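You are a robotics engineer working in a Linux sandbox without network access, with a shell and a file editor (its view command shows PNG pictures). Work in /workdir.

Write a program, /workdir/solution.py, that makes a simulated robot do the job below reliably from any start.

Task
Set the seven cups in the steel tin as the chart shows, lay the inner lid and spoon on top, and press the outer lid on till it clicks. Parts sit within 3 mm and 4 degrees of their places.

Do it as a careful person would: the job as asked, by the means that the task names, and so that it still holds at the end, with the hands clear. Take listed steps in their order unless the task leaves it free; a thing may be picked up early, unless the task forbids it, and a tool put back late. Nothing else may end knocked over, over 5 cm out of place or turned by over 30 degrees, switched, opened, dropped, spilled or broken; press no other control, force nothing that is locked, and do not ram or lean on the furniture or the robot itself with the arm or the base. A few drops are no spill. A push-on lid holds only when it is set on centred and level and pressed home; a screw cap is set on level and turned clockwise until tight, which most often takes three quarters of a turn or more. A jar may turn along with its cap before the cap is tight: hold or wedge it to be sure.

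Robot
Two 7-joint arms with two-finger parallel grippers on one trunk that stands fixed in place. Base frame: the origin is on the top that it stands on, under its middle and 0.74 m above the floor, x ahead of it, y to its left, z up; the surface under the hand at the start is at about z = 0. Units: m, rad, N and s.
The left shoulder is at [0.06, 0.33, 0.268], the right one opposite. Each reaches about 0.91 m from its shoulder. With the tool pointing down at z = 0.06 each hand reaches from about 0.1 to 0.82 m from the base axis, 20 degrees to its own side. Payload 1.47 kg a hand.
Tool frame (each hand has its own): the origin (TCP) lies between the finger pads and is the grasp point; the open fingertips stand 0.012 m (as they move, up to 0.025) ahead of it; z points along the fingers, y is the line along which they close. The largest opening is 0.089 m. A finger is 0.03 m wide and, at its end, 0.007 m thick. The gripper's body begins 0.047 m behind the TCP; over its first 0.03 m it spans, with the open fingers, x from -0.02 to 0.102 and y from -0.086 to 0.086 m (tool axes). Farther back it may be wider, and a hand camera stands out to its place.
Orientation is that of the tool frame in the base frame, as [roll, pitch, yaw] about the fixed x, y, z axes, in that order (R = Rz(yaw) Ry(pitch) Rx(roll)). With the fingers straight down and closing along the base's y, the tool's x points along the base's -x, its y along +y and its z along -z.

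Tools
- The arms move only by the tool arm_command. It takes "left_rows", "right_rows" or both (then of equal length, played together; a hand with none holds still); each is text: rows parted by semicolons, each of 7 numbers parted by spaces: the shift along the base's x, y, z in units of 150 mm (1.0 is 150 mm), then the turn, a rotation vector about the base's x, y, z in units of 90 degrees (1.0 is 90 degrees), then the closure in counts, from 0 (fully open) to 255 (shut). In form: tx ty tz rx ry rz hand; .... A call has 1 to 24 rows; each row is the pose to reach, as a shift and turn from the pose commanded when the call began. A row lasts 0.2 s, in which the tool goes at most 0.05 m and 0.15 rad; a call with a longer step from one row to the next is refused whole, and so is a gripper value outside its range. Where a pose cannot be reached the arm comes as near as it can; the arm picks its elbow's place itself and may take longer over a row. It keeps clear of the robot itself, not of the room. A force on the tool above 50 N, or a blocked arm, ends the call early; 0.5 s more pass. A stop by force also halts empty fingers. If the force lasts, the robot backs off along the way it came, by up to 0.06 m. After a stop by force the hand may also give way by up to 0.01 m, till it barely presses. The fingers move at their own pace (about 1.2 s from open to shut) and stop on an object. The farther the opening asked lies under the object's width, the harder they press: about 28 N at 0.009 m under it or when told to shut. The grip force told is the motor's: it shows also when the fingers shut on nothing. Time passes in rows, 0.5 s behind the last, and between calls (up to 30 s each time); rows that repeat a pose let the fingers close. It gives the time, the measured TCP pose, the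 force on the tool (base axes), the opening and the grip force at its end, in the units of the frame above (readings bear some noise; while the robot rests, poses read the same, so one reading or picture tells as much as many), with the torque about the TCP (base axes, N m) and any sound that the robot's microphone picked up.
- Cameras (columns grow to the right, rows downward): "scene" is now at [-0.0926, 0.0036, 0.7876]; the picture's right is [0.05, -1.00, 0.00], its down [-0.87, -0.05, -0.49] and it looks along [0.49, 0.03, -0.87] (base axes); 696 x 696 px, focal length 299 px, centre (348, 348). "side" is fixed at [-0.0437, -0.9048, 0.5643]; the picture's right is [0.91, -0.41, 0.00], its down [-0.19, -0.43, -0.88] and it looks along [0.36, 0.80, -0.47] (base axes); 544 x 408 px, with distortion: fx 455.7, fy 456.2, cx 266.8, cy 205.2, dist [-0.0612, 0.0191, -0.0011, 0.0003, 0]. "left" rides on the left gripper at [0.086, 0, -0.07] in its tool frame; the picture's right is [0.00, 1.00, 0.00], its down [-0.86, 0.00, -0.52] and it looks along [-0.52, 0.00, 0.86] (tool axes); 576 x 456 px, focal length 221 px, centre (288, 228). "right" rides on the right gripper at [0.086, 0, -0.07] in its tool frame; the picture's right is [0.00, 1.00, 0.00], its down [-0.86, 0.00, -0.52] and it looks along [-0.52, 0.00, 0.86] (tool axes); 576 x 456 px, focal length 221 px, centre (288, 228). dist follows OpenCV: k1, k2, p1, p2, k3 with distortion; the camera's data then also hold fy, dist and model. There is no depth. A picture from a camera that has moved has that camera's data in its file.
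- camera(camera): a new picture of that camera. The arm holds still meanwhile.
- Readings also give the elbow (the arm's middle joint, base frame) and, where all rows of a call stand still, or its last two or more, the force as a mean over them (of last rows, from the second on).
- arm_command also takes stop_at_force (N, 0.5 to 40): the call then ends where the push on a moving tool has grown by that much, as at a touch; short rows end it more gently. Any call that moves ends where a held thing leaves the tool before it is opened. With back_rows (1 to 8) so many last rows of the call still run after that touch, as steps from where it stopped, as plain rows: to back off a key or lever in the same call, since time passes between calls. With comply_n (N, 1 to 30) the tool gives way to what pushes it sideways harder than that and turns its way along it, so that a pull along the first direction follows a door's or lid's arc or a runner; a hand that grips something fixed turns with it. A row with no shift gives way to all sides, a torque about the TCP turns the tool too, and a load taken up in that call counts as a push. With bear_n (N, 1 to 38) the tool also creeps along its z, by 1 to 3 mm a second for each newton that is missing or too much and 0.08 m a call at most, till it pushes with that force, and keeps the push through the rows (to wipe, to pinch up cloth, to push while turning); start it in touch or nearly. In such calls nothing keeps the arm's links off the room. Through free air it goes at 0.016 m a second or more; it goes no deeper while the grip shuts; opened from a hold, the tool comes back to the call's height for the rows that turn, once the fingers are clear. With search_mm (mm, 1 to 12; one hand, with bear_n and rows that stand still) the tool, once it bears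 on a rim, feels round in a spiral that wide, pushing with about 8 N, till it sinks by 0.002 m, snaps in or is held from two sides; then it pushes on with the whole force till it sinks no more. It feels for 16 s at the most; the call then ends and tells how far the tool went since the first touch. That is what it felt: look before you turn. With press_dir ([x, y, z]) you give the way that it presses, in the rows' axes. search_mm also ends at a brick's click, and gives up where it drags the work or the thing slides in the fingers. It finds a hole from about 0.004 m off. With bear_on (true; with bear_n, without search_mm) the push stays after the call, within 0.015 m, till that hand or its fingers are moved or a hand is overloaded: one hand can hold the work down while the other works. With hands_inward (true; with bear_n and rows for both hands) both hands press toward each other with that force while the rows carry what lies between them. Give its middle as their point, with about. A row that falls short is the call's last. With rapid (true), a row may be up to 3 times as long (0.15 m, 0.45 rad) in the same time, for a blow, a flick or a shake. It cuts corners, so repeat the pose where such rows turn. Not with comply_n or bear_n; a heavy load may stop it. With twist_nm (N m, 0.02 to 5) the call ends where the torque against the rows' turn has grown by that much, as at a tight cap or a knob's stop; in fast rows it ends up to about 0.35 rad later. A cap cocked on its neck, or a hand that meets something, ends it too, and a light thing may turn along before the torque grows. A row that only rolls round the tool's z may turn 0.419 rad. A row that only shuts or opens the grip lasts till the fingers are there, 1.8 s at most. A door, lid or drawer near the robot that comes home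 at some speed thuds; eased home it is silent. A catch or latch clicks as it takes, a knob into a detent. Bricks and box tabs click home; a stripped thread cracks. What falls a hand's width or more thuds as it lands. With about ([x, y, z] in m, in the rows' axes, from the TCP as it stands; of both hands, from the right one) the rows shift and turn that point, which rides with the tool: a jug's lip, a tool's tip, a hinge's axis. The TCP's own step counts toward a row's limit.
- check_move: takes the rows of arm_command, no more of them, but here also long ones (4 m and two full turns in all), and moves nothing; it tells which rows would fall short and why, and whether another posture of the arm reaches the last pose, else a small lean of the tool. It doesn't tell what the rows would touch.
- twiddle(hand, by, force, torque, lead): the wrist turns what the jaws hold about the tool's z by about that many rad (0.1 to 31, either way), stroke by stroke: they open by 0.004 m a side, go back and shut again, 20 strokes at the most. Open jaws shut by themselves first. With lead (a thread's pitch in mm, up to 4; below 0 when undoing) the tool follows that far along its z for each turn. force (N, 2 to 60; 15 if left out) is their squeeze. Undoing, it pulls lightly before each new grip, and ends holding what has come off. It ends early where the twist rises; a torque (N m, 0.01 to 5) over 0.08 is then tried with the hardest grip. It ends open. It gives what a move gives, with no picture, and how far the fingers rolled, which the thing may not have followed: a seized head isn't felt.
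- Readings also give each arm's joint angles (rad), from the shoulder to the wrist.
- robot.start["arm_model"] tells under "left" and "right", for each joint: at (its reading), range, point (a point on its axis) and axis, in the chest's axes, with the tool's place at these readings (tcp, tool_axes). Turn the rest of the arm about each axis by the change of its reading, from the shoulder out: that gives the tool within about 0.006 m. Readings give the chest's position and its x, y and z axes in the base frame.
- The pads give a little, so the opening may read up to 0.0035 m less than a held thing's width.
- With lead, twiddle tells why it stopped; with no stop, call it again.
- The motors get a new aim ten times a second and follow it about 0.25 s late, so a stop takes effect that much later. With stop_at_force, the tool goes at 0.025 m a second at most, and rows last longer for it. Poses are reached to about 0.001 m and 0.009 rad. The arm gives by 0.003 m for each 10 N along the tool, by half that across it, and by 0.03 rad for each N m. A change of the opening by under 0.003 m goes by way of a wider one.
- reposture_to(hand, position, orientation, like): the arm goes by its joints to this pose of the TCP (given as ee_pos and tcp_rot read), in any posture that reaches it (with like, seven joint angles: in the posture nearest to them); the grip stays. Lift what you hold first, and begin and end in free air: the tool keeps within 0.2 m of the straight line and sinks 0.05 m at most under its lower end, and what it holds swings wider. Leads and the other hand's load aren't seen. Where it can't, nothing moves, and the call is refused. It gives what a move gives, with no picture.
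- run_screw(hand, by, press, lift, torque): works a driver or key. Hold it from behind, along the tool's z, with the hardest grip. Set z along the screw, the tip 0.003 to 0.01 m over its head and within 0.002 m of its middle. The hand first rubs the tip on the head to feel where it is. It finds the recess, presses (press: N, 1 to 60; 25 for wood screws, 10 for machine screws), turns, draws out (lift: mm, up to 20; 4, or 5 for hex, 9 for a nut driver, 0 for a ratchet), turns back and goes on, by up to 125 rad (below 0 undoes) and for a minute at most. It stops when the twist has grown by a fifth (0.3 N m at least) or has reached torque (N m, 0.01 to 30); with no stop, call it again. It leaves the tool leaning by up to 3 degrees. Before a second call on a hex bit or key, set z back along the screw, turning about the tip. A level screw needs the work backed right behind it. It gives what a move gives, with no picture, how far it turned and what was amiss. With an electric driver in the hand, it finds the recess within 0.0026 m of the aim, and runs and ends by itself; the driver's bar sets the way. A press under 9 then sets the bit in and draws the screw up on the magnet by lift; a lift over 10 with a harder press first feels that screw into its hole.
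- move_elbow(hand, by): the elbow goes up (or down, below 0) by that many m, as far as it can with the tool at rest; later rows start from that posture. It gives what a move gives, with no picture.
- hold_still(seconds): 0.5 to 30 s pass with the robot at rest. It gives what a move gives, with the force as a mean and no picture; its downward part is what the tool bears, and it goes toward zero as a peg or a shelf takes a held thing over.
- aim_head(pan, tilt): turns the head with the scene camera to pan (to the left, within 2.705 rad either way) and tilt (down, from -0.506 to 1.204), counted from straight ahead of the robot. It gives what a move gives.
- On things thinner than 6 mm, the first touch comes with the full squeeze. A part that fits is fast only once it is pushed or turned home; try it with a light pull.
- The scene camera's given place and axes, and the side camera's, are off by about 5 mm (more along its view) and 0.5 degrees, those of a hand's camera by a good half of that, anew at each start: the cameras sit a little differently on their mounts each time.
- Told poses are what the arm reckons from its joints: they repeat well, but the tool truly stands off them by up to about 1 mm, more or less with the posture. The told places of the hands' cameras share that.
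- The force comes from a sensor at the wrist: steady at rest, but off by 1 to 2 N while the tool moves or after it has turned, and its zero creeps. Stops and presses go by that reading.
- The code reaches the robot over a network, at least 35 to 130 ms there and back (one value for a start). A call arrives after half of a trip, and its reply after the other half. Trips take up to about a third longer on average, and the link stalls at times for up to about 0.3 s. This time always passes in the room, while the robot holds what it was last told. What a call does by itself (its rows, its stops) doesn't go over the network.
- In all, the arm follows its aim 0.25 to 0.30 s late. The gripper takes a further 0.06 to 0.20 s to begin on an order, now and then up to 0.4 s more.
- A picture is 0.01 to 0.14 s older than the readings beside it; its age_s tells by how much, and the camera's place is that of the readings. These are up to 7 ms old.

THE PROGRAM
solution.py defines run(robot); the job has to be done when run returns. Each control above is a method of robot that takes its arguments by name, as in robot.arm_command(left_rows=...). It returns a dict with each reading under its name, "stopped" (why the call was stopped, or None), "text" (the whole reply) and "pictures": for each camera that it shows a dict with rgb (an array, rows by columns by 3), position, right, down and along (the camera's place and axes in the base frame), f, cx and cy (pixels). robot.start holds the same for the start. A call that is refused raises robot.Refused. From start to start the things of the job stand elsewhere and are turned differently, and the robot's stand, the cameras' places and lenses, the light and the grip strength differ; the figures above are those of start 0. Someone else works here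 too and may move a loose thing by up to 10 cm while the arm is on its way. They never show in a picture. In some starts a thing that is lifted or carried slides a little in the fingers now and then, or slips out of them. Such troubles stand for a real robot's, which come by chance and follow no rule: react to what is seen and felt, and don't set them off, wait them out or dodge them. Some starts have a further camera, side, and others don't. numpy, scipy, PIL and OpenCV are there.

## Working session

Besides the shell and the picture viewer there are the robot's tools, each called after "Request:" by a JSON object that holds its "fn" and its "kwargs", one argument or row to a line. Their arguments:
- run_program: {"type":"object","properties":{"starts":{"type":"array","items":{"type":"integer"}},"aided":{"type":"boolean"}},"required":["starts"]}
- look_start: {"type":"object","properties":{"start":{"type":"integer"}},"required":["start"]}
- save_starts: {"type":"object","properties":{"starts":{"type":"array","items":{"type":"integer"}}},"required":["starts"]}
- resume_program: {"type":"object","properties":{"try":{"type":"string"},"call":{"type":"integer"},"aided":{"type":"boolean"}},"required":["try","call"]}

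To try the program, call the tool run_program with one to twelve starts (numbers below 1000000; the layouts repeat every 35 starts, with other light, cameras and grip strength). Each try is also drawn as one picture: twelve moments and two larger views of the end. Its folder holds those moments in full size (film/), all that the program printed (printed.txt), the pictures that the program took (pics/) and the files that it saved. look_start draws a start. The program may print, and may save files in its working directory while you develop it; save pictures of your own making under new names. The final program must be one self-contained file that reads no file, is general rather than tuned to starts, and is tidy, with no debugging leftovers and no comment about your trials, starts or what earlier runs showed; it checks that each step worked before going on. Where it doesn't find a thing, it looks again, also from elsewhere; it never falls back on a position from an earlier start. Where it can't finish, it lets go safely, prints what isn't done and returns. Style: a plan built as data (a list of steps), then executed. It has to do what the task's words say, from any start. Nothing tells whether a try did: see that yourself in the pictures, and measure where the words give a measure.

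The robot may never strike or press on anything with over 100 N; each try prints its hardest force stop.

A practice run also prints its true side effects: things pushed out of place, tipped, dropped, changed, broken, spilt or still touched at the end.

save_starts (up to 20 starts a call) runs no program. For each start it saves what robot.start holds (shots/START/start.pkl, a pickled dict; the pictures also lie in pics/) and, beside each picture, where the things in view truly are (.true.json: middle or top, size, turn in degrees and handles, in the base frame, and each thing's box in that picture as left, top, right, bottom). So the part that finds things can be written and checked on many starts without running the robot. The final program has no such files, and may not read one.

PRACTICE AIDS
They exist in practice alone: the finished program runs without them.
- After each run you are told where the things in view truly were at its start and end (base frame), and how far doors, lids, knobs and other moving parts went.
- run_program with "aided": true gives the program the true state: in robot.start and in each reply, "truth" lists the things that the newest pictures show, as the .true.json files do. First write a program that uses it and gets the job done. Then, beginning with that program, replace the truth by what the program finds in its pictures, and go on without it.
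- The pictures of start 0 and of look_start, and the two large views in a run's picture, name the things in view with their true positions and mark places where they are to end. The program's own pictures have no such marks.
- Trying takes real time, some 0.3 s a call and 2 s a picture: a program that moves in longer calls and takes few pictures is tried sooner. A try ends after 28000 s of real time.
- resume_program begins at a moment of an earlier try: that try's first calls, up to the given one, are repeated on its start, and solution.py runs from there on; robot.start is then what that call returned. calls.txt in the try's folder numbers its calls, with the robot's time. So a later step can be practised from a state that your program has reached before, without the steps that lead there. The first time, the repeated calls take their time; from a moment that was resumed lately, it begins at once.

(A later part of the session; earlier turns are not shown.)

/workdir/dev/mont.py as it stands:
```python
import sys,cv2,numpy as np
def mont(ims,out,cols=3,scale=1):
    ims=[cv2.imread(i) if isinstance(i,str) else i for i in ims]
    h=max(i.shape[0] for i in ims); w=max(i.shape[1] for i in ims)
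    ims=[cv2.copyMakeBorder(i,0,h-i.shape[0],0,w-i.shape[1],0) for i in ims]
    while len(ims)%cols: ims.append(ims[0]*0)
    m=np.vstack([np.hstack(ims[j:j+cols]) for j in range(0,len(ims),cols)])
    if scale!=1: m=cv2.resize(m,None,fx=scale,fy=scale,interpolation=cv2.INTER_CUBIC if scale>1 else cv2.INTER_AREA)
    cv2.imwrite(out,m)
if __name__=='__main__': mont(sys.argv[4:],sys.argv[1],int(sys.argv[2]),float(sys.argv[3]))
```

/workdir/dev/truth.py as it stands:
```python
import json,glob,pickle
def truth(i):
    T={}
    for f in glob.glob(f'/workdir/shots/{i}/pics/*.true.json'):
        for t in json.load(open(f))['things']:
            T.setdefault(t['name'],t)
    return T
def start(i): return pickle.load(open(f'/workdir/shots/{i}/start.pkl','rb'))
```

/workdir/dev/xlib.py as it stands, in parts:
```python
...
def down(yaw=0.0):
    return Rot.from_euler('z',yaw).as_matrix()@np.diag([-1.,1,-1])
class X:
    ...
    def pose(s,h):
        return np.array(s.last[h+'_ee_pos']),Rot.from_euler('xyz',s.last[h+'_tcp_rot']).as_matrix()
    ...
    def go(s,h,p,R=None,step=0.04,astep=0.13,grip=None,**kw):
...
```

View /workdir/view/a.png

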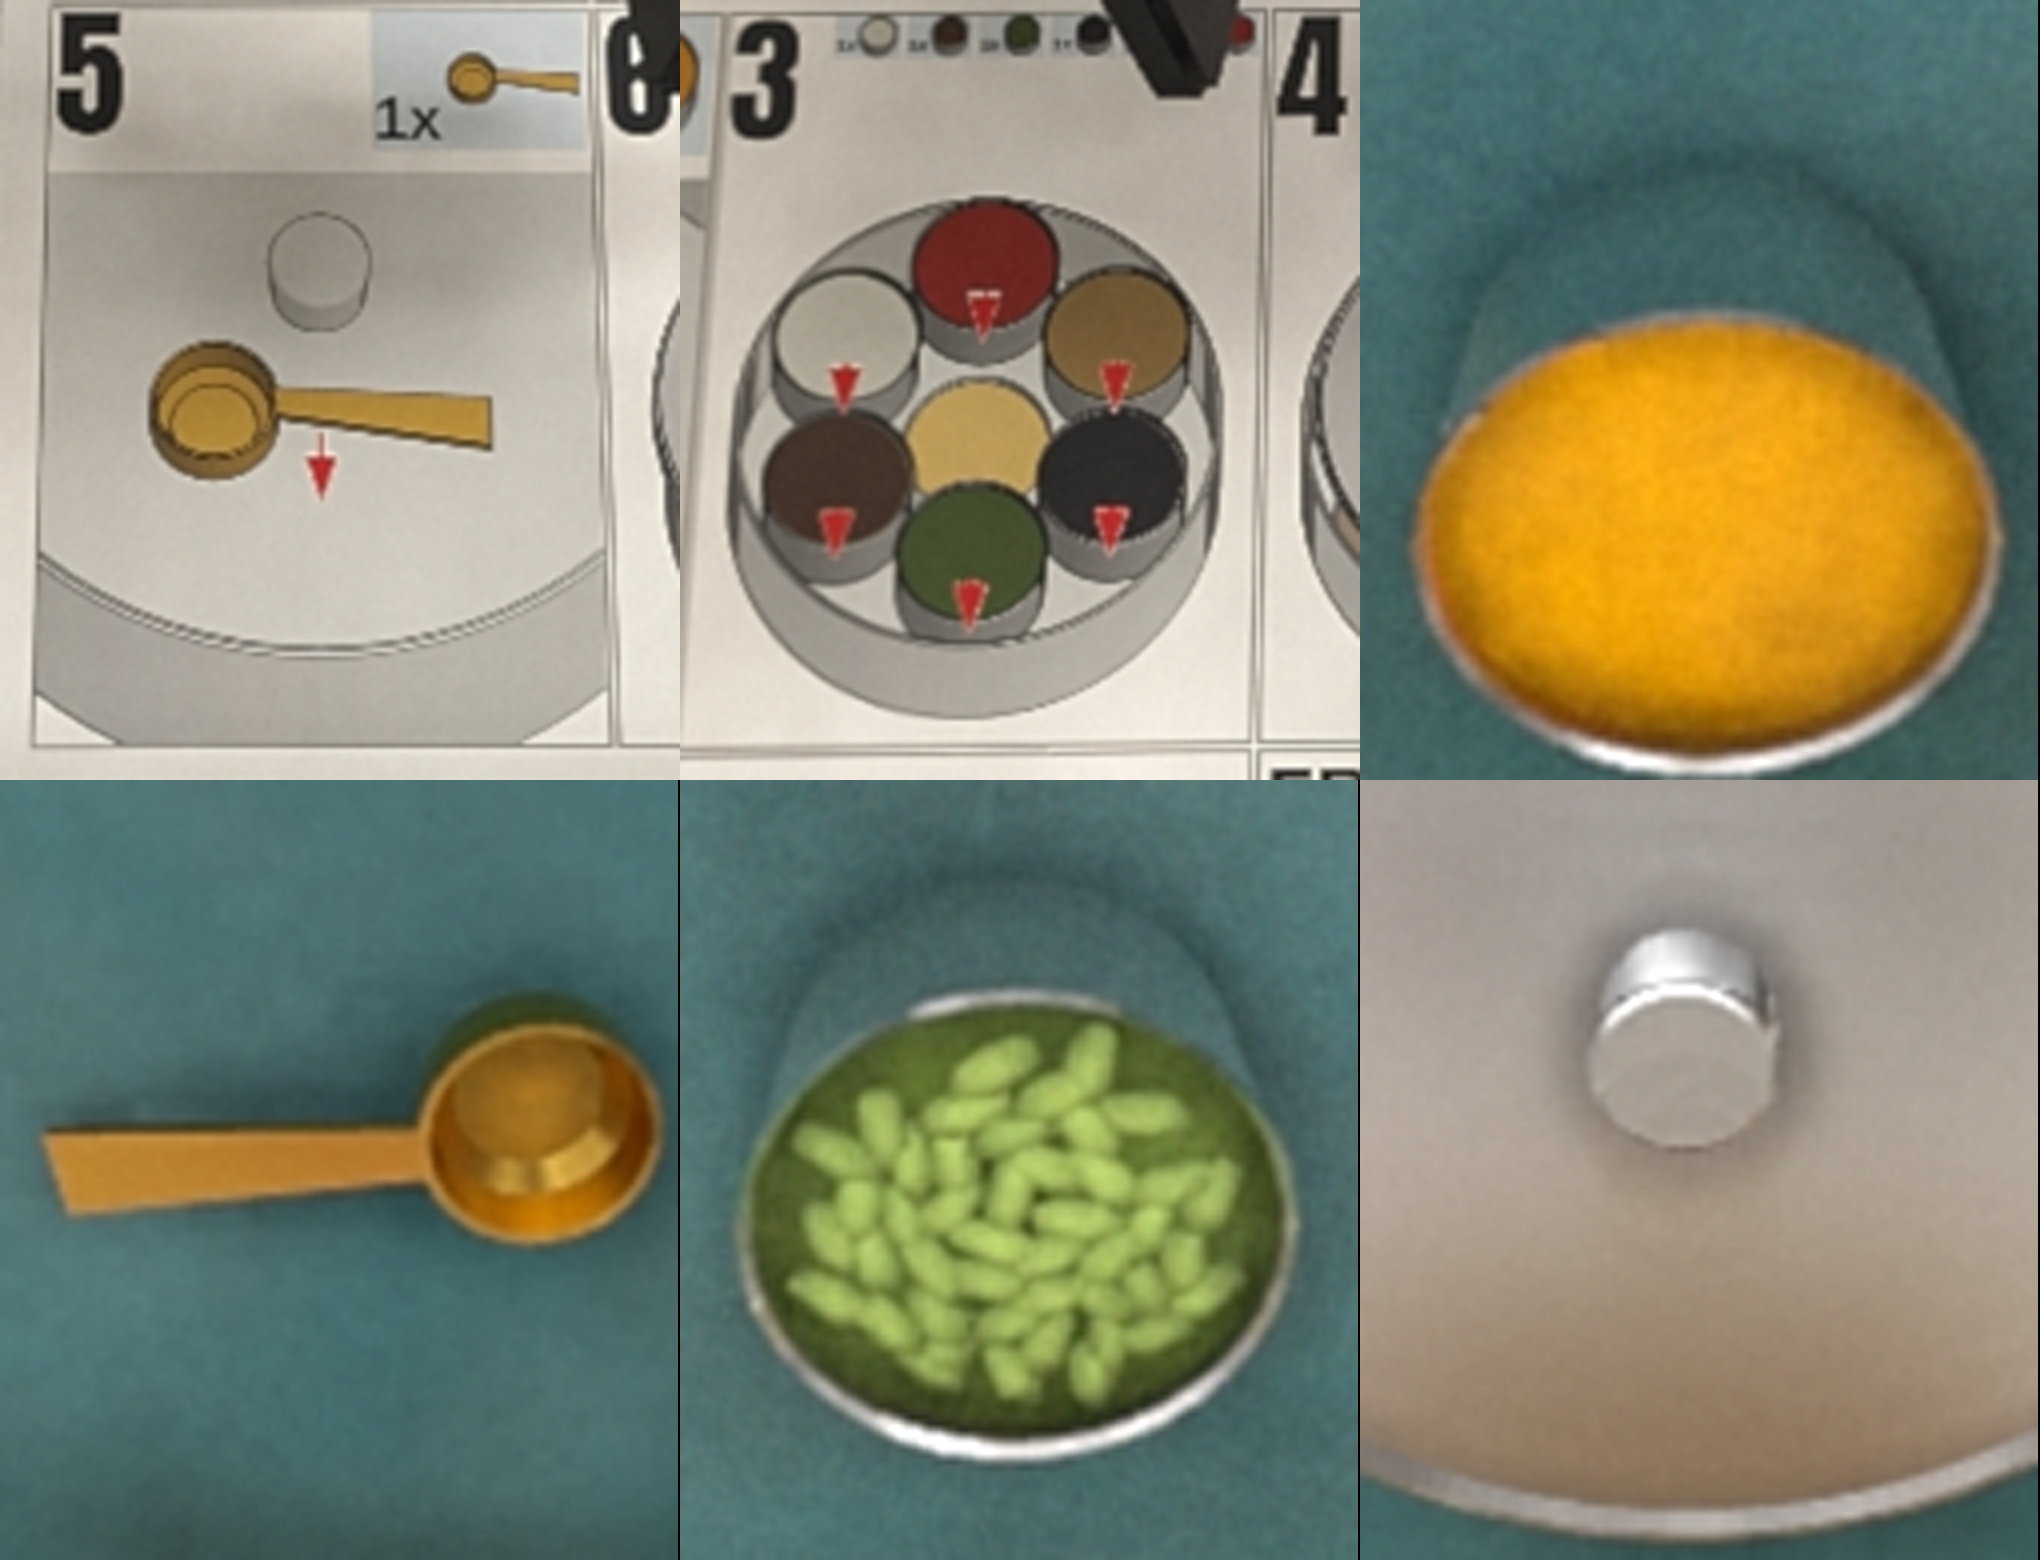

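```bash
cd /workdir/dev; python3 -c "
from truth import *
import numpy as np
rows=[]
for i in range(35):
    T=truth(i)
    for n,t in T.items():
        if 'cup' in n or 'tin' in n or 'lid' in n or 'spoon' in n:
            p=np.array(t['centre'][:2]); dr=np.linalg.norm(p-[.06,-.33]); dl=np.linalg.norm(p-[.06,.33]); dp=np.linalg.norm(p)
            if min(dr,dl)<0.17 or dp<0.15: rows.append((min(dr,dl),i,n,p,round(dr,3),round(dl,3),round(dp,3)))
for r in sorted(rows,key=lambda r:r[0]): print(*r[1:])
# gaps
g=[]
for i in range(35):
    T=truth(i); N=[n for n in T if 'cup' in n or 'tin' in n or 'lid' in n or 'spoon' in n]
    for a in N:
        for b in N:
            if a<b:
                d=np.linalg.norm(np.array(T[a]['centre'][:2])-T[b]['centre'][:2])-T[a]['size'][0]/2-T[b]['size'][0]/2
                g.append((round(d,3),i,a,b))
print(sorted(g)[:14])
print([t for i in (3,2) for n,t in truth(i).items() if 'carton' in n or 'orange' in n])
"

```

```text
15 coriander cup [ 0.062 -0.23 ] 0.1 0.56 0.238
2 coriander cup [ 0.051 -0.437] 0.107 0.767 0.44
9 coriander cup [ 0.063 -0.216] 0.114 0.546 0.225
8 cardamom cup [ 0.077 -0.213] 0.118 0.543 0.226
11 chili cup [ 0.176 -0.306] 0.118 0.646 0.353
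13 cumin cup [ 0.069 -0.207] 0.123 0.537 0.218
16 turmeric cup [ 0.138 -0.233] 0.124 0.568 0.271
21 salt cup [ 0.181 -0.367] 0.127 0.707 0.409
22 mustard seed cup [ 0.185 -0.307] 0.127 0.649 0.358
0 salt cup [ 0.126 -0.221] 0.127 0.555 0.254
19 cumin cup [ 0.104 -0.21 ] 0.128 0.542 0.234
25 cardamom cup [ 0.121 -0.444] 0.129 0.776 0.46
21 cumin cup [ 0.157 -0.243] 0.13 0.581 0.289
29 cardamom cup [ 0.13 -0.22] 0.13 0.554 0.256
30 cardamom cup [ 0.084 -0.2  ] 0.132 0.531 0.217
6 coriander cup [ 0.169 -0.411] 0.136 0.749 0.444
19 cardamom cup [-0.029 -0.226] 0.137 0.563 0.228
3 coriander cup [ 0.153 -0.229] 0.137 0.567 0.275
25 cumin cup [ 0.18  -0.262] 0.138 0.604 0.318
1 salt cup [ 0.081 -0.193] 0.139 0.523 0.209
33 cardamom cup [ 0.199 -0.327] 0.139 0.672 0.383
7 cardamom cup [ 0.186 -0.395] 0.142 0.736 0.437
34 salt cup [ 0.188 -0.398] 0.145 0.739 0.44
9 cardamom cup [ 0.204 -0.303] 0.147 0.649 0.365
18 mustard seed cup [ 0.205 -0.307] 0.147 0.653 0.369
12 cardamom cup [ 0.103 -0.189] 0.147 0.521 0.215
31 coriander cup [ 0.066 -0.182] 0.148 0.512 0.194
4 mustard seed cup [ 0.192 -0.261] 0.149 0.606 0.324
20 mustard seed cup [ 0.191 -0.259] 0.149 0.603 0.322
24 coriander cup [ 0.197 -0.269] 0.15 0.614 0.333
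8 chili cup [ 0.18  -0.422] 0.151 0.762 0.459
28 mustard seed cup [ 0.209 -0.304] 0.151 0.651 0.369
30 turmeric cup [ 0.147 -0.454] 0.151 0.789 0.477
34 cardamom cup [ 0.085 -0.48 ] 0.152 0.81 0.487
19 chili cup [0.02  0.183] 0.515 0.152 0.184
7 coriander cup [ 0.127 -0.19 ] 0.155 0.524 0.229
29 turmeric cup [ 0.216 -0.336] 0.156 0.684 0.399
27 cardamom cup [ 0.217 -0.355] 0.159 0.703 0.416
5 mustard seed cup [ 0.218 -0.311] 0.159 0.66 0.38
24 chili cup [ 0.201 -0.404] 0.159 0.747 0.451
32 cumin cup [ 0.165 -0.205] 0.163 0.545 0.263
5 salt cup [ 0.138 -0.183] 0.166 0.519 0.229
13 coriander cup [ 0.088 -0.118] 0.214 0.449 0.147
20 coriander cup [ 0.069 -0.115] 0.215 0.445 0.134
19 salt cup [ 0.017 -0.117] 0.217 0.449 0.118
30 coriander cup [ 0.113 -0.081] 0.255 0.414 0.139
33 coriander cup [0.099 0.058] 0.39 0.275 0.115
18 salt cup [ 0.121 -0.056] 0.281 0.391 0.133
25 mustard seed cup [ 0.137 -0.051] 0.289 0.389 0.146
17 mustard seed cup [ 0.148 -0.016] 0.326 0.357 0.149
32 salt cup [ 0.115 -0.006] 0.329 0.34 0.115
[(np.float64(0.003), 12, 'brass spoon', 'outer lid'), (np.float64(0.009), 8, 'brass spoon', 'steel spice tin'), (np.float64(0.015), 14, 'brass spoon', 'outer lid'), (np.float64(0.016), 32, 'brass spoon', 'steel spice tin'), (np.float64(0.019), 34, 'brass spoon', 'steel spice tin'), (np.float64(0.021), 30, 'outer lid', 'steel spice tin'), (np.float64(0.022), 12, 'outer lid', 'steel spice tin'), (np.float64(0.024), 24, 'brass spoon', 'outer lid'), (np.float64(0.025), 32, 'outer lid', 'steel spice tin'), (np.float64(0.026), 7, 'mustard seed cup', 'salt cup'), (np.float64(0.027), 3, 'outer lid', 'steel spice tin'), (np.float64(0.028), 4, 'brass spoon', 'outer lid'), (np.float64(0.031), 21, 'coriander cup', 'mustard seed cup'), (np.float64(0.031), 22, 'brass spoon',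 'outer lid')]
[{'name': 'steelware carton', 'centre': [0.63, 0.595, 0.08], 'size': [0.21, 0.16, 0.16], 'yaw': -88.0, 'tilt': 0, 'foot_top_z': [0.0, 0.16], 'box': [485, 134, 515, 169]}, {'name': 'orange panel', 'centre': [0.28, -1.079, 0.064], 'size': [0.054, 0.004, 0.115], 'yaw': -90.0, 'tilt': 0, 'foot_top_z': [0.006, 0.121]}]
```

```bash
cd /workdir; python3 -c "
import sys; sys.path.insert(0,'/workdir/dev')
from mont import *
mont([f'shots/{i}/pics/000_side.png' for i in (2,19,28,33)],'view/a.png',2,1.6)"
```

```text
(no output)
```

View /workdir/view/a.png

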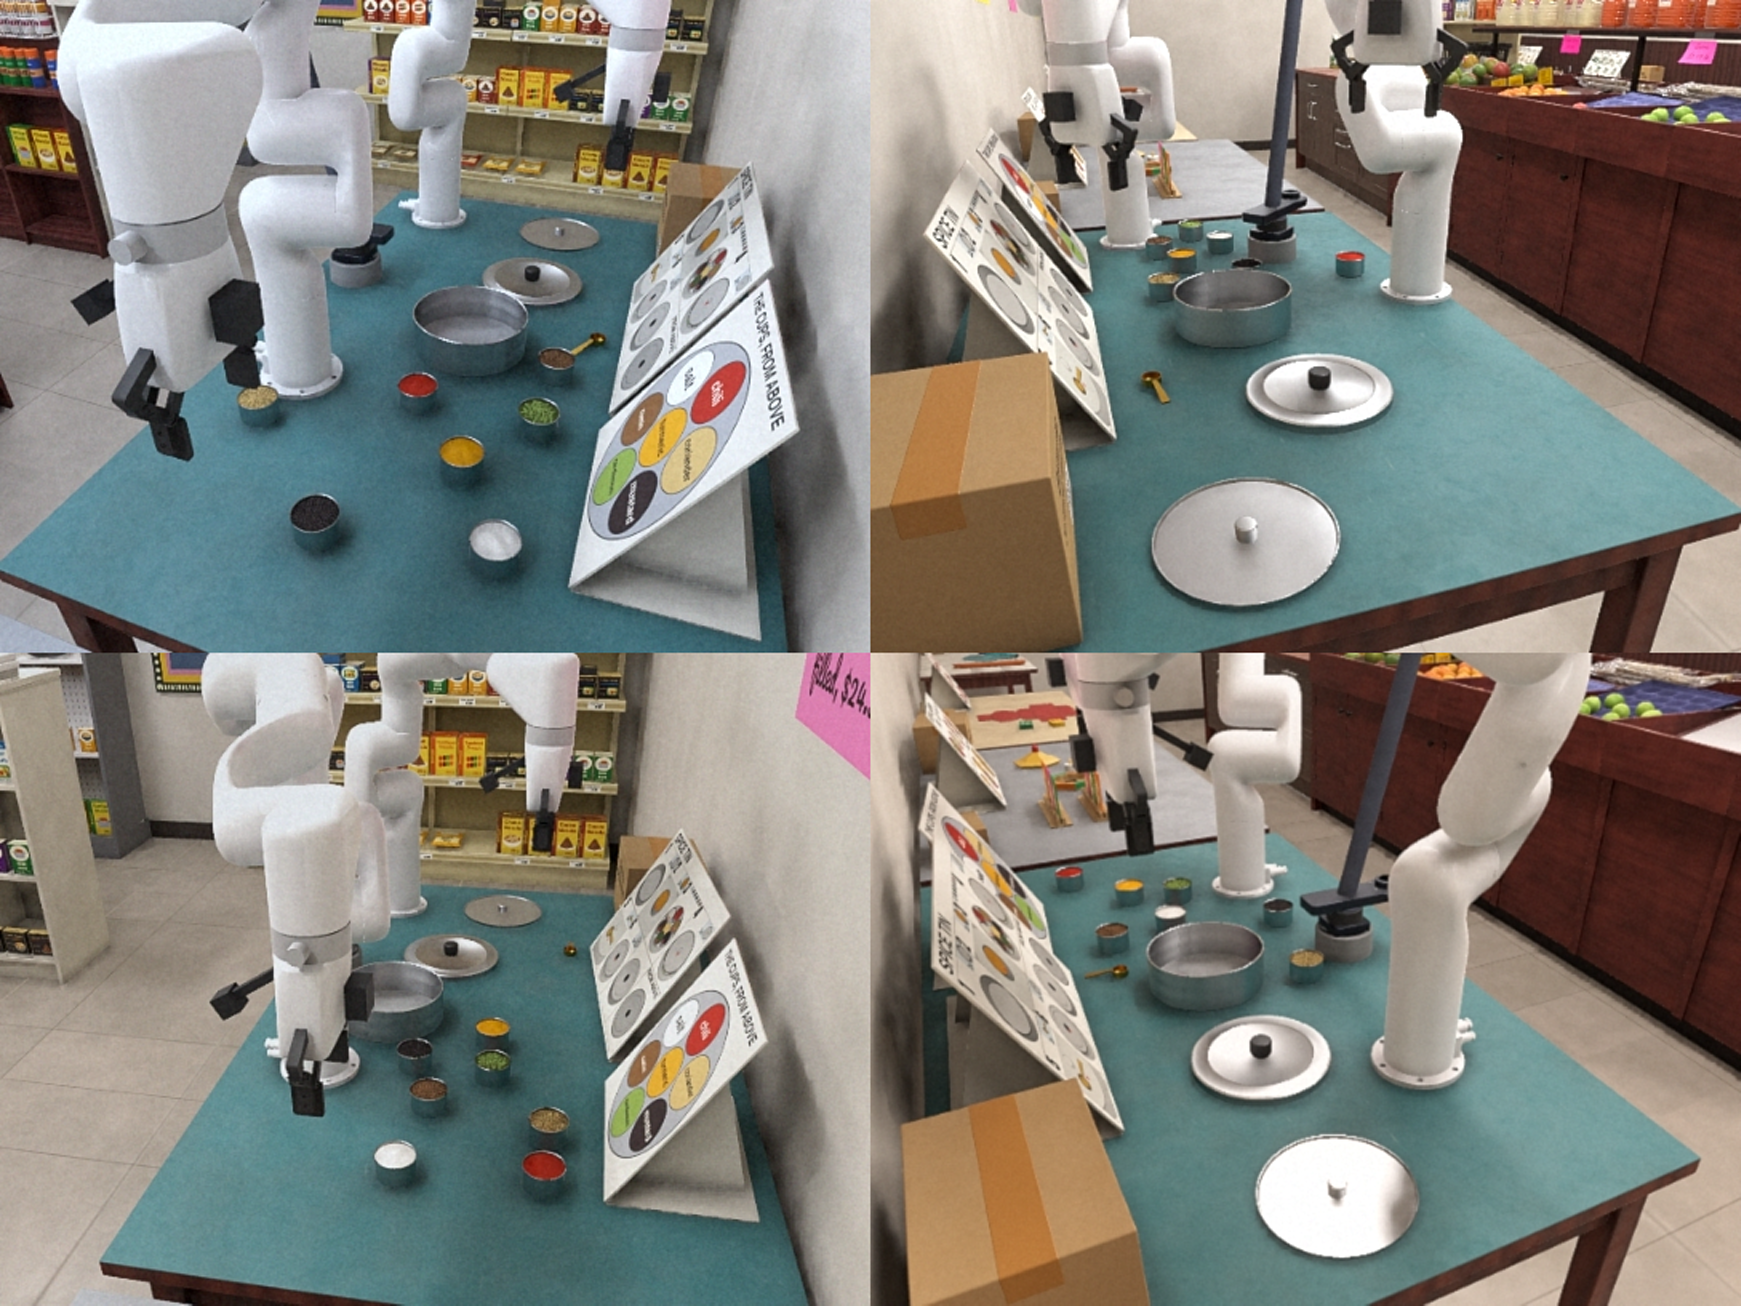

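```bash
cd /workdir/dev; cat > kin0.py <<'E'
import numpy as np
from scipy.spatial.transform import Rotation as Rot
def rot(a,t):
    K=np.array([[0,-a[2],a[1]],[a[2],0,-a[0]],[-a[1],a[0],0]]); return np.eye(3)+np.sin(t)*K+(1-np.cos(t))*K@K
class Kin:
    def __init__(s,m,chest):
        s.at=np.array(m['at']); s.lim=np.array(m['range']); s.pt=np.array(m['point'])+chest; s.ax=np.array(m['axis']); s.ax/=np.linalg.norm(s.ax,axis=1)[:,None]
        s.tcp=np.array(m['tcp'])+chest; s.R=np.array(m['tool_axes']).T
    def fk(s,q):
        R=np.eye(3); t=np.zeros(3); P=[];A=[]
        for i in range(7):
            P.append(R@s.pt[i]+t); A.append(R@s.ax[i])
            Ri=rot(s.ax[i],q[i]-s.at[i]); t=t+R@(s.pt[i]-Ri@s.pt[i]); R=R@Ri
        return R@s.tcp+t,R@s.R,np.array(P),np.array(A)
    def ik(s,p,R,q0,n=100,fix=()):
        q=np.array(q0,float)
        for _ in range(n):
            x,Rx,P,A=s.fk(q); e=np.r_[p-x,0.3*Rot.from_matrix(R@Rx.T).as_rotvec()]
            if np.linalg.norm(e)<1e-5: return q
            J=np.vstack([np.cross(A,x-P).T,0.3*A.T])
            for k in fix: J[:,k]=0
            dq=J.T@np.linalg.solve(J@J.T+1e-4*np.eye(6),e); dq*=min(1,0.4/np.abs(dq).max())
            q=np.clip(q+dq,s.lim[:,0],s.lim[:,1])
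        return None
E
python3 -c "
from kin0 import *; from truth import *; import pickle,glob
np.set_printoptions(precision=4,suppress=True,linewidth=150)
s=start(0)
for h in ('left','right'):
    k=Kin(s['arm_model'][h],np.array([0,0,.268]))
    for q4 in (0,np.pi):
        x,R,P,A=k.fk([0,0,0,q4,0,0,0]); print(h,q4,x,R.T.ravel()); print(np.c_[P,A])
for f in sorted(glob.glob('../runs/004_start0/shot*pkl'))[:1]:
    r=pickle.load(open(f,'rb')); print(list(r), {a:b for a,b in list(r['pictures'].values())[0].items() if a!='rgb'})
for i in range(1,8):
  t=start(i)
  for h in ('left','right'):
    k=Kin(s['arm_model'][h],np.array([0,0,.268])); print(k.fk(t[h+'_joint angles'])[0]-t[h+'_ee_pos'],t[h+'_joint angles'])
"
```

```text
left 0 [-0.0409  0.33    1.1503] [-1.      0.0001 -0.0001 -0.0001 -1.      0.0001 -0.0001  0.0001  1.    ]
[[ 0.06    0.33    0.268   0.      0.     -1.    ]
 [ 0.06    0.33    0.268  -0.      1.      0.    ]
 [ 0.06    0.33    0.5611 -0.      0.     -1.    ]
 [ 0.1125  0.33    0.5611  0.0001  1.     -0.    ]
 [ 0.0351  0.33    0.9036  0.     -0.     -1.    ]
 [ 0.0351  0.33    0.9036  0.0001  1.     -0.0001]
 [-0.0409  0.33    1.0005  0.0001 -0.0001 -1.    ]]
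left 3.141592653589793 [ 0.266   0.33   -0.0282] [ 1.     -0.0001  0.0001 -0.0001 -1.     -0.0001  0.0001  0.0001 -1.    ]
[[ 0.06    0.33    0.268   0.      0.     -1.    ]
 [ 0.06    0.33    0.268  -0.      1.      0.    ]
 [ 0.06    0.33    0.5611 -0.      0.     -1.    ]
 [ 0.1125  0.33    0.5611  0.0001  1.     -0.    ]
 [ 0.19    0.3299  0.2186 -0.      0.      1.    ]
 [ 0.19    0.3299  0.2186  0.0001  1.      0.    ]
 [ 0.266   0.33    0.1216 -0.0001 -0.0001  1.    ]]
right 0 [-0.0408 -0.3301  1.1503] [-1.     -0.0002 -0.0001  0.0002 -1.     -0.     -0.0001 -0.      1.    ]
[[ 0.06   -0.33    0.268   0.      0.      1.    ]
 [ 0.06   -0.33    0.268  -0.      1.      0.    ]
 [ 0.06   -0.33    0.5611  0.      0.      1.    ]
 [ 0.1126 -0.33    0.561  -0.0001  1.      0.0001]
 [ 0.0351 -0.3301  0.9035  0.     -0.0001  1.    ]
 [ 0.0351 -0.3301  0.9035 -0.0001  1.      0.    ]
 [-0.0408 -0.33    1.0005 -0.0001 -0.      1.    ]]
right 3.141592653589793 [ 0.266  -0.3299 -0.0283] [ 1.     -0.      0.0001 -0.     -1.     -0.0001  0.0001  0.0001 -1.    ]
[[ 0.06   -0.33    0.268   0.      0.      1.    ]
 [ 0.06   -0.33    0.268  -0.      1.      0.    ]
 [ 0.06   -0.33    0.5611  0.      0.      1.    ]
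 [ 0.1126 -0.33    0.561  -0.0001  1.      0.0001]
 [ 0.19   -0.33    0.2185 -0.      0.0001 -1.    ]
 [ 0.19   -0.33    0.2185 -0.0001  1.      0.0001]
 [ 0.266  -0.33    0.1215  0.0001  0.0001 -1.    ]]
['stopped', 'text', 'taken', 'truth', 'pictures'] {'position': array([ 0.2154, -0.2819,  0.2199]), 'right': array([ 0.0011,  1.    , -0.006 ]), 'down': array([0.8545, 0.0021, 0.5194]), 'along': array([ 0.5194, -0.0057, -0.8545]), 'f': 221.4, 'cx': 288.0, 'cy': 228.0, 'age_s': 0.038}
[ 0.0006 -0.      0.0001] [0.696, -0.197, -0.014, 2.042, -0.002, 1.295, -2.456]
[-0.0001 -0.0003 -0.0001] [1.283, -0.789, -0.688, 2.126, -0.471, 1.665, -2.431]
[0.0004 0.0004 0.0008] [0.607, 0.202, 0.133, 1.574, -0.026, 1.367, -2.398]
[ 0.0002 -0.0002  0.0002] [-1.227, -0.25, 0.021, 2.213, 0.005, 1.178, 1.932]
[ 0.0001  0.0001 -0.0004] [-0.894, -0.33, 0.501, 2.143, 0.162, 1.295, 2.683]
[ 0.0005 -0.0005  0.0008] [0.52, 0.031, 0.089, 1.658, -0.003, 1.45, -2.532]
[-0.0001 -0.0008 -0.    ] [-0.923, -0.215, 0.73, 2.066, 0.15, 1.241, 2.885]
[-0.0003  0.0007  0.0002] [0.808, -0.271, -0.145, 1.953, -0.038, 1.457, -2.47]
[ 0.0003 -0.0002  0.0001] [1.07, -0.454, -0.419, 2.21, -0.183, 1.354, -2.41]
[ 0.0002 -0.0004  0.0001] [1.08, -0.675, -0.431, 2.199, -0.265, 1.573, -2.407]
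[0.     0.     0.0001] [0.679, 0.347, 0.054, 1.597, -0.019, 1.197, -2.405]
[-0.0002  0.0003 -0.0004] [-1.48, -0.25, -0.065, 2.215, -0.017, 1.178, 1.606]
[-0.0003 -0.0001  0.    ] [0.476, 0.009, 0.119, 1.702, -0.002, 1.431, -2.546]
[-0.     -0.0003 -0.0002] [1.234, -0.853, -0.702, 2.262, -0.51, 1.597, -2.429]
```

```bash
cd /workdir; cat > dev/e2.py <<'E'
def chk(x,h,p,R,via=None):
    p0,R0=x.pose(h); rows=[]
    for pp in ([via] if via is not None else [])+[p]:
        d=np.array(pp)-p0; w=Rot.from_matrix(R@R0.T).as_rotvec()
        rows.append(' '.join(f'{v:.5f}' for v in [*(d/.15),*(w/(np.pi/2))])+' 0')
    return x.r.check_move(**{h+'_rows':';'.join(rows)})['text']
def run(robot):
    x=X(robot); t0=time.time()
    x.go('left',[0.35,0.25,0.3],down(-0.5))
    for r in (0.10,0.12,0.14,0.16,0.18,0.20,0.22):
        for yaw in (180,135,90,45,-90):
            print(r,yaw,chk(x,'right',[0.06+r*np.cos(-.8),-0.33+r*np.sin(-.8),0.05],down(np.radians(yaw)-.8)))
    x.go('right',[0.35,-0.6,0.3],down(0.3))
    for p in [(0.062,-0.23),(0.051,-0.437),(0.176,-0.306),(0.181,-0.367),(0.121,-0.444),(-0.029,-0.226),(0.017,-0.117),(0.126,-0.221)]:
        for yaw in (180,90,0,-90):
            print('L',p,yaw,chk(x,'left',[*p,0.05],down(np.radians(yaw))))
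E
cat dev/xlib.py dev/e2.py > solution.py
```

```text
(no output)
```

Request:
{"fn": "run_program", "kwargs": {
  "starts": [0]
}}

```text
start 0: the program ran to its end; ended at 9 s after 69 calls; force stops 0; side effects: none; picture: runs/005_start0/film.png
truly, at the start (base frame, m): steel spice tin middle [0.206, -0.064, 0.032], turned -94.0 degrees; turmeric cup middle [0.383, -0.373, 0.018], turned 72.0 degrees; chili cup middle [0.27, -0.463, 0.018], turned 83.0 degrees; coriander cup middle [0.387, -0.115, 0.018], turned -74.0 degrees; mustard seed cup middle [0.395, -0.282, 0.018], turned -111.0 degrees; cardamom cup middle [0.252, -0.282, 0.018], turned -81.0 degrees; cumin cup middle [0.391, -0.485, 0.018], turned 17.0 degrees; salt cup middle [0.126, -0.221, 0.018], turned -51.0 degrees; inner lid middle [0.405, 0.454, 0.01], turned -62.0 degrees; brass spoon middle [0.403, 0.152, 0.007], turned -80.0 degrees; outer lid middle [0.233, 0.213, 0.018], turned -88.0 degrees; spice chart middle [0.596, -0.324, 0.133], turned -85.0 degrees; leaflet middle [0.609, 0.055, 0.133], turned -90.0 degrees
truly, at the end (base frame, m): steel spice tin middle [0.206, -0.064, 0.032], turned -94.0 degrees; turmeric cup middle [0.383, -0.373, 0.018], turned 72.0 degrees; chili cup middle [0.27, -0.463, 0.018], turned 83.0 degrees; coriander cup middle [0.387, -0.115, 0.018], turned -74.0 degrees; mustard seed cup middle [0.395, -0.282, 0.018], turned -111.0 degrees; cardamom cup middle [0.252, -0.282, 0.018], turned -81.0 degrees; cumin cup middle [0.391, -0.485, 0.018], turned 17.0 degrees; salt cup middle [0.126, -0.221, 0.018], turned -51.0 degrees; inner lid middle [0.405, 0.454, 0.01], turned -62.0 degrees; brass spoon middle [0.403, 0.152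, 0.007], turned -80.0 degrees; outer lid middle [0.233, 0.213, 0.018], turned -88.0 degrees; leaflet middle [0.609, 0.055, 0.133], turned -90.0 degrees; steelware carton middle [0.63, 0.445, 0.08], turned -88.0 degrees; spice chart middle [0.596, -0.324, 0.133], turned -85.0 degrees; green panel middle [0.39, -0.979, 0.064], turned -90.0 degrees
 last pose from here)
L (-0.029, -0.226) 180 left hand would fall short: row 1 (row 1: joint 1, 7 at its end (1 is at the shoulder); short by 0.229 m and 0.908 rad; no clear posture reaches the last pose from here; it does with the tool turned by [-0.192, -0.192, 0.0] rad about the base axes)
L (-0.029, -0.226) 90 left hand would fall short: row 1 (row 1: the arm would meet the robot's body; short by 0.059 m and 0.175 rad; another posture of the arm reaches the last pose)
L (-0.029, -0.226) 0 left hand would fall short: row 1 (row 1: the arm would meet the robot's body; short by 0.024 m and 0.017 rad; no clear posture reaches the last pose from here; it does with the tool turned by [-0.262, 0.0, 0.0] rad about the base axes)
L (-0.029, -0.226) -90 every row is in reach
L (0.017, -0.117) 180 left hand would fall short: row 1 (row 1: joint 1, 7 at its end (1 is at the shoulder); short by 0.168 m and 0.803 rad; another posture of the arm reaches the last pose)
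L (0.017, -0.117) 90 every row is in reach
L (0.017, -0.117) 0 left hand would fall short: row 1 (row 1: the arm would meet the robot's body; short by 0.139 m and 0.122 rad; another posture of the arm reaches the last pose)
L (0.017, -0.117) -90 left hand would fall short: row 1 (row 1: the arm would meet the robot's body; short by 0.012 m and 0.017 rad; no clear posture reaches the last pose from here; it does with the tool turned by [0.0, 0.262, 0.0] rad about the base axes)
L (0.126, -0.221) 180 left hand would fall short: row 1 (row 1: joint 1, 7 at its end (1 is at the shoulder); short by 0.231 m and 1.065 rad; no clear posture reaches the last pose from here; it does with the tool turned by [-0.524, 0.0, 0.0] rad about the base axes)
L (0.126, -0.221) 90 left hand would fall short: row 1 (row 1: the arm would meet the other arm; short by 0.052 m and 0.175 rad; no clear posture reaches the last pose from here; it does with the tool turned by [-0.192, 0.192, 0.0] rad about the base axes)
L (0.126, -0.221) 0 left hand would fall short: row 1 (row 1: the arm would meet the other arm; short by 0.05 m and 0.035 rad; no clear posture reaches the last pose from here; it does with the tool turned by [-0.524, 0.0, 0.0] rad about the base axes)
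L (0.126, -0.221) -90 left hand would fall short: row 1 (row 1: joint 1 at its end (1 is at the shoulder); short by 0.145 m and 0.262 rad; no clear posture reaches the last pose from here; it does with the tool turned by [-0.192, -0.192, 0.0] rad about the base axes)
```

```bash
cd /workdir; cat $(ls -d runs/*/ | tail -1)printed.txt | sed 's/hand would fall short: row 1 (row 1://; s/ of the arm//' | cut -c1-260
```

```text
0.1 180 right  joint 2, 4 at its end (1 is at the shoulder); short by 0.077 m and 0.489 rad; no clear posture reaches the last pose from here; it does with the tool turned by [0.0, 0.524, 0.0] rad about the base axes)
0.1 135 right  the arm would meet the robot's body; short by 0.109 m and 0.454 rad; no clear posture reaches the last pose from here)
0.1 90 right  joint 2, 4 at its end (1 is at the shoulder); short by 0.077 m and 0.175 rad; no clear posture reaches the last pose from here)
0.1 45 right  the arm would meet the robot's body; short by 0.121 m and 0.0 rad; no clear posture reaches the last pose from here)
0.1 -90 right  joint 2, 7 at its end (1 is at the shoulder); short by 0.16 m and 1.047 rad; no clear posture reaches the last pose from here)
0.12 180 right  joint 2, 4 at its end (1 is at the shoulder); short by 0.061 m and 0.401 rad; no clear posture reaches the last pose from here; it does with the tool turned by [0.0, 0.262, 0.0] rad about the base axes)
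0.12 135 right  the arm would meet the robot's body; short by 0.097 m and 0.419 rad; another posture reaches the last pose)
0.12 90 right  joint 2, 4 at its end (1 is at the shoulder); short by 0.062 m and 0.14 rad; no clear posture reaches the last pose from here)
0.12 45 right  the arm would meet the robot's body; short by 0.1 m and 0.0 rad; no clear posture reaches the last pose from here)
0.12 -90 right  joint 2, 7 at its end (1 is at the shoulder); short by 0.151 m and 1.012 rad; no clear posture reaches the last pose from here)
0.14 180 right  joint 2, 4 at its end (1 is at the shoulder); short by 0.041 m and 0.262 rad; another posture reaches the last pose)
0.14 135 right  joint 2, 4 at its end (1 is at the shoulder); short by 0.041 m and 0.175 rad; another posture reaches the last pose)
0.14 90 right  the arm would meet the robot's body; short by 0.041 m and 0.087 rad; no clear posture reaches the last pose from here; it does with the tool turned by [0.192, 0.175, 0.0] rad about the base axes)
0.14 45 right  the arm would meet the robot's body; short by 0.088 m and 0.0 rad; another posture reaches the last pose)
0.14 -90 right  joint 2, 7 at its end (1 is at the shoulder); short by 0.144 m and 0.977 rad; no clear posture reaches the last pose from here; it does with the tool turned by [0.192, 0.175, 0.0] rad about the base axes)
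0.16 180 right  joint 2, 4 at its end (1 is at the shoulder); short by 0.013 m and 0.087 rad; another posture reaches the last pose)
0.16 135 right  joint 2, 4 at its end (1 is at the shoulder); short by 0.012 m and 0.052 rad; another posture reaches the last pose)
0.16 90 right  joint 2, 4 at its end (1 is at the shoulder); short by 0.013 m and 0.035 rad; another posture reaches the last pose)
0.16 45 right  joint 4, 7 at its end (1 is at the shoulder); short by 0.05 m and 0.0 rad; another posture reaches the last pose)
0.16 -90 right  joint 2, 7 at its end (1 is at the shoulder); short by 0.136 m and 0.942 rad; another posture reaches the last pose)
0.18 180 every row is in reach
0.18 135 every row is in reach
0.18 90 every row is in reach
0.18 45 every row is in reach
0.18 -90 right  joint 2, 7 at its end (1 is at the shoulder); short by 0.132 m and 0.925 rad; another posture reaches the last pose)
0.2 180 every row is in reach
0.2 135 every row is in reach
0.2 90 every row is in reach
0.2 45 every row is in reach
0.2 -90 right  joint 2, 7 at its end (1 is at the shoulder); short by 0.125 m and 0.89 rad; another posture reaches the last pose)
0.22 180 every row is in reach
0.22 135 every row is in reach
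0.22 90 every row is in reach
0.22 45 every row is in reach
0.22 -90 right  joint 2, 7 at its end (1 is at the shoulder); short by 0.124 m and 0.873 rad; another posture reaches the last pose)
L (0.062, -0.23) 180 left  joint 1, 7 at its end (1 is at the shoulder); short by 0.226 m and 0.977 rad; no clear posture reaches the last pose from here)
L (0.062, -0.23) 90 left  the arm would meet the other arm; short by 0.086 m and 0.279 rad; no clear posture reaches the last pose from here)
L (0.062, -0.23) 0 left  the arm would meet the other arm; short by 0.082 m and 0.07 rad; no clear posture reaches the last pose from here)
L (0.062, -0.23) -90 left  the arm would meet the other arm; short by 0.082 m and 0.157 rad; no clear posture reaches the last pose from here; it does with the tool turned by [-0.262, 0.0, 0.0] rad about the base axes)
L (0.051, -0.437) 180 left  joint 1, 7 at its end (1 is at the shoulder); short by 0.371 m and 1.239 rad; no clear posture reaches the last pose from here)
L (0.051, -0.437) 90 left  the arm would meet the other arm; short by 0.296 m and 0.768 rad; no clear posture reaches the last pose from here)
L (0.051, -0.437) 0 left  the arm would meet the other arm; short by 0.292 m and 0.192 rad; no clear posture reaches the last pose from here)
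L (0.051, -0.437) -90 left  the arm would meet the other arm; short by 0.292 m and 0.384 rad; no clear posture reaches the last pose from here)
L (0.176, -0.306) 180 left  joint 1, 7 at its end (1 is at the shoulder); short by 0.282 m and 1.187 rad; no clear posture reaches the last pose from here; it does with the tool turned by [-0.524, 0.0, 0.0] rad about the base axes)
L (0.176, -0.306) 90 left  the arm would meet the other arm; short by 0.099 m and 0.332 rad; no clear posture reaches the last pose from here)
L (0.176, -0.306) 0 left  the arm would meet the other arm; short by 0.099 m and 0.07 rad; no clear posture reaches the last pose from here)
L (0.176, -0.306) -90 left  joint 1 at its end (1 is at the shoulder); short by 0.213 m and 0.367 rad; no clear posture reaches the last pose from here)
L (0.181, -0.367) 180 left  joint 1, 7 at its end (1 is at the shoulder); short by 0.315 m and 1.204 rad; no clear posture reaches the last pose from here; it does with the tool turned by [-0.367, 0.367, 0.0] rad about the base axes)
L (0.181, -0.367) 90 left  the arm would meet the other arm; short by 0.143 m and 0.436 rad; no clear posture reaches the last pose from here)
L (0.181, -0.367) 0 left  the arm would meet the other arm; short by 0.143 m and 0.105 rad; no clear posture reaches the last pose from here)
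L (0.181, -0.367) -90 left  joint 1 at its end (1 is at the shoulder); short by 0.271 m and 0.419 rad; no clear posture reaches the last pose from here)
L (0.121, -0.444) 180 left  joint 1, 7 at its end (1 is at the shoulder); short by 0.366 m and 1.239 rad; no clear posture reaches the last pose from here)
L (0.121, -0.444) 90 left  the arm would meet the other arm; short by 0.309 m and 0.82 rad; no clear posture reaches the last pose from here)
L (0.121, -0.444) 0 left  the arm would meet the other arm; short by 0.259 m and 0.175 rad; no clear posture reaches the last pose from here)
L (0.121, -0.444) -90 left  the arm would meet the other arm; short by 0.256 m and 0.349 rad; no clear posture reaches the last pose from here)
L (-0.029, -0.226) 180 left  joint 1, 7 at its end (1 is at the shoulder); short by 0.229 m and 0.908 rad; no clear posture reaches the last pose from here; it does with the tool turned by [-0.192, -0.192, 0.0] rad about the base axes)
L (-0.029, -0.226) 90 left  the arm would meet the robot's body; short by 0.059 m and 0.175 rad; another posture reaches the last pose)
L (-0.029, -0.226) 0 left  the arm would meet the robot's body; short by 0.024 m and 0.017 rad; no clear posture reaches the last pose from here; it does with the tool turned by [-0.262, 0.0, 0.0] rad about the base axes)
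L (-0.029, -0.226) -90 every row is in reach
L (0.017, -0.117) 180 left  joint 1, 7 at its end (1 is at the shoulder); short by 0.168 m and 0.803 rad; another posture reaches the last pose)
L (0.017, -0.117) 90 every row is in reach
L (0.017, -0.117) 0 left  the arm would meet the robot's body; short by 0.139 m and 0.122 rad; another posture reaches the last pose)
L (0.017, -0.117) -90 left  the arm would meet the robot's body; short by 0.012 m and 0.017 rad; no clear posture reaches the last pose from here; it does with the tool turned by [0.0, 0.262, 0.0] rad about the base axes)
L (0.126, -0.221) 180 left  joint 1, 7 at its end (1 is at the shoulder); short by 0.231 m and 1.065 rad; no clear posture reaches the last pose from here; it does with the tool turned by [-0.524, 0.0, 0.0] rad about the base axes)
L (0.126, -0.221) 90 left  the arm would meet the other arm; short by 0.052 m and 0.175 rad; no clear posture reaches the last pose from here; it does with the tool turned by [-0.192, 0.192, 0.0] rad about the base axes)
L (0.126, -0.221) 0 left  the arm would meet the other arm; short by 0.05 m and 0.035 rad; no clear posture reaches the last pose from here; it does with the tool turned by [-0.524, 0.0, 0.0] rad about the base axes)
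L (0.126, -0.221) -90 left  joint 1 at its end (1 is at the shoulder); short by 0.145 m and 0.262 rad; no clear posture reaches the last pose from here; it does with the tool turned by [-0.192, -0.192, 0.0] rad about the base axes)
```

```bash
cd /workdir; cat > dev/xlib2.py <<'E'
import numpy as np, pickle, time
from scipy.spatial.transform import Rotation as Rot
np.set_printoptions(precision=4, suppress=True, linewidth=160)
BASE={'left':np.array([.06,.33]),'right':np.array([.06,-.33])}
def axes(yaw,lean=0.):
    return Rot.from_euler('yz',[lean,yaw]).as_matrix()@np.diag([1.,-1,-1])
def wrap(a): return (a+np.pi)%(2*np.pi)-np.pi
def natural(h,p,yaw,lean=0.):
    d=np.array(p[:2])-BASE[h]; az=np.arctan2(d[1],d[0]); r=np.hypot(*d)
    wr=r+0.247*np.sin(lean)-0.076*np.cos(lean); wz=p[2]+0.247*np.cos(lean)+0.076*np.sin(lean)-0.268
    a,b=np.hypot(.0525,.293),np.hypot(.0775,.3425); D=np.hypot(wr,wz)
    up=np.arctan2(wr,wz)-np.arccos(np.clip((a*a+D*D-b*b)/(2*a*D),-1,1))
    q2=up-np.arctan2(.0525,.293)
    q4=np.pi-np.arccos(np.clip((a*a+b*b-D*D)/(2*a*b),-1,1))+np.arctan2(.0525,.293)+np.arctan2(.0775,.3425)
    s=-1 if h=='left' else 1
    return [float(v) for v in (s*az,q2,0,q4,0,np.pi+lean-q2-q4,s*wrap(az-yaw))]
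class X:
    def __init__(s,robot):
        s.r=robot; s.last=robot.start; s.grip={'left':0,'right':0}; s.cmd={h:s.pose(h) for h in BASE}
    def pose(s,h):
        return np.array(s.last[h+'_ee_pos']),Rot.from_euler('xyz',s.last[h+'_tcp_rot']).as_matrix()
    def q(s,h): return np.array(s.last[h+'_joint angles'])
    def F(s,h): return np.array(s.last[h+'_wrist_force'])
    def follow(s,h,poses,grip=None,**kw):
        if grip is not None: s.grip[h]=grip
        for i in range(0,len(poses),24):
            p0,R0=s.cmd[h]
            rows=';'.join(' '.join(f'{v:.5f}' for v in [*((p-p0)/.15),*(Rot.from_matrix(R@R0.T).as_rotvec()/(np.pi/2))])+f' {s.grip[h]}' for p,R in poses[i:i+24])
            s.last=s.r.arm_command(**{h+'_rows':rows},**kw)
            s.cmd[h]=poses[i:i+24][-1]
            e=np.linalg.norm(s.pose(h)[0]-s.cmd[h][0])
            if s.last['stopped'] or e>0.004 or 'bear_n' in kw:
                s.cmd[h]=s.pose(h)
                if not kw: print('SHORT/STOP',h,e,s.last['stopped'],[l for l in s.last['text'].split('\n') if 'short' in l])
                return False
        return True
    def line(s,h,p,R=None,step=0.04,astep=0.13,**kw):
        p0,R0=s.cmd[h]; R=R0 if R is None else R; d=np.array(p)-p0; w=Rot.from_matrix(R@R0.T).as_rotvec()
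        n=max(1,int(np.ceil(max(np.linalg.norm(d)/step,np.linalg.norm(w)/astep))))
        return s.follow(h,[(p0+d*k/n,Rot.from_rotvec(w*k/n).as_matrix()@R0) for k in range(1,n+1)],**kw)
    def polar(s,h,p,R):
        d=np.array(p[:2])-BASE[h]; az=np.arctan2(d[1],d[0]); yaw=np.arctan2(R[0,1],-R[1,1]); 
        return np.array([np.hypot(*d),az,p[2],wrap(yaw-az),np.arcsin(-R[2,0])])
    def arc(s,h,p,yaw,lean=0.,**kw):
        a=s.polar(h,*s.cmd[h]); b=s.polar(h,p,axes(yaw,lean)); d=b-a
        n=max(1,int(np.ceil(max(np.linalg.norm([d[0],d[1]*max(a[0],b[0]),d[2]])/0.04,np.hypot(d[3]+d[1],d[4])/0.13))))
        P=[]
        for k in range(1,n+1):
            r,az,z,j,l=a+d*k/n; P.append((np.r_[BASE[h]+r*np.array([np.cos(az),np.sin(az)]),z],axes(az+j,l)))
        return s.follow(h,P,**kw)
    def repo(s,h,p,yaw,lean=0.):
        R=axes(yaw,lean); q=natural(h,p,yaw,lean)
        s.last=s.r.reposture_to(hand=h,position=[float(v) for v in p],orientation=[float(v) for v in Rot.from_matrix(R).as_euler('xyz')],like=q)
        s.cmd[h]=(np.array(p,float),R); print('repo',np.array(q),s.q(h),s.err(h))
    def err(s,h):
        p,R=s.pose(h); return np.r_[(p-s.cmd[h][0])*1000,Rot.from_matrix(R@s.cmd[h][1].T).as_rotvec()*1000].round(1)
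    def hand(s,h,g):
        s.follow(h,[s.cmd[h]],grip=g); return s.last[h+'_gripper_width'],s.last[h+'_gripper_force']
    def still(s,t=0.5): s.last=s.r.hold_still(seconds=t)
    def shot(s,cam,tag):
        r=s.r.camera(camera=cam); r=dict(r); r['state']={k:v for k,v in s.last.items() if k not in('pictures','text')}
        pickle.dump(r,open(f'shot_{tag}.pkl','wb'))
        return r
def thing(r,name):
    for t in r['truth']:
        if t['name']==name: return t
E
cat > dev/e3.py <<'E'
def run(robot):
    x=X(robot)
    x.repo('right',[0.36,-0.40,0.3],1.5); print(x.last['time_s'])
    x.repo('left',[0.38,0.30,0.3],-1.5); print(x.last['time_s'])
    h='right'
    for p,yaw,lean in [([.25,-.1,.15],0.9,0),([.45,-.1,.15],2.5,0),([.29,-.33,.1],0,0),([.27,-.33,.06],1,0),([.24,-.33,.08],0,0),([.18,-.33,.06],0,.45),([.36,-.4,.2],-1.5,0),([.3,.1,.2],0,0),([.36,-.4,.3],0,0)]:
        x.arc(h,p,yaw,lean); e=x.err(h); x.still(); print(p,x.q(h),np.array(natural(h,p,yaw,lean)).round(2),e,x.err(h))
    x.repo('right',[0.36,-0.40,0.3],0)
    h='left'
    x.arc(h,[0.40,0.29,0.1],1.57)
    for g in (0,60,100,150,200,255):
        x.line(h,[0.40,0.29,0.04]); w=x.hand(h,g); x.still(); f0=x.F(h)
        x.line(h,[0.40,0.29,0.032]); x.line(h,[0.40,0.29,0.0],step=0.002,stop_at_force=3)
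        z=x.pose(h)[0][2]; f=x.F(h); st=x.last['stopped']; x.still(); print(g,w,z,f-f0,x.pose(h)[0][2],x.F(h)-f0,st)
    x.line(h,[0.40,0.29,0.15])
    # look at the left hand with the right camera
    x.hand(h,85)
    x.arc(h,[0.36,0.06,0.2],np.pi/2)
    x.arc('right',[0.36,-0.2,0.2],-np.pi/2+0.0)
    x.line('right',[0.36,-0.10,0.17],axes(-np.pi/2,0.5)); x.shot('right','fing0')
    x.hand(h,0); x.shot('right','fing1')
    x.hand(h,200); x.shot('right','fing2'); x.hand(h,85)
    x.line('right',[0.36,-0.14,0.17]);x.arc(h,[0.36,0.06,0.2],0); x.shot('right','fing3')
    x.line('right',[0.30,-0.2,0.15],axes(-0.6,0.5)); x.shot('right','pole')
    x.shot('side','side')
E
cat dev/xlib2.py dev/e3.py > solution.py
cat > dev/last.sh <<'E'
ls -d /workdir/runs/*/ | tail -${1:-1}
E
chmod +x dev/last.sh
```

```text
(no output)
```

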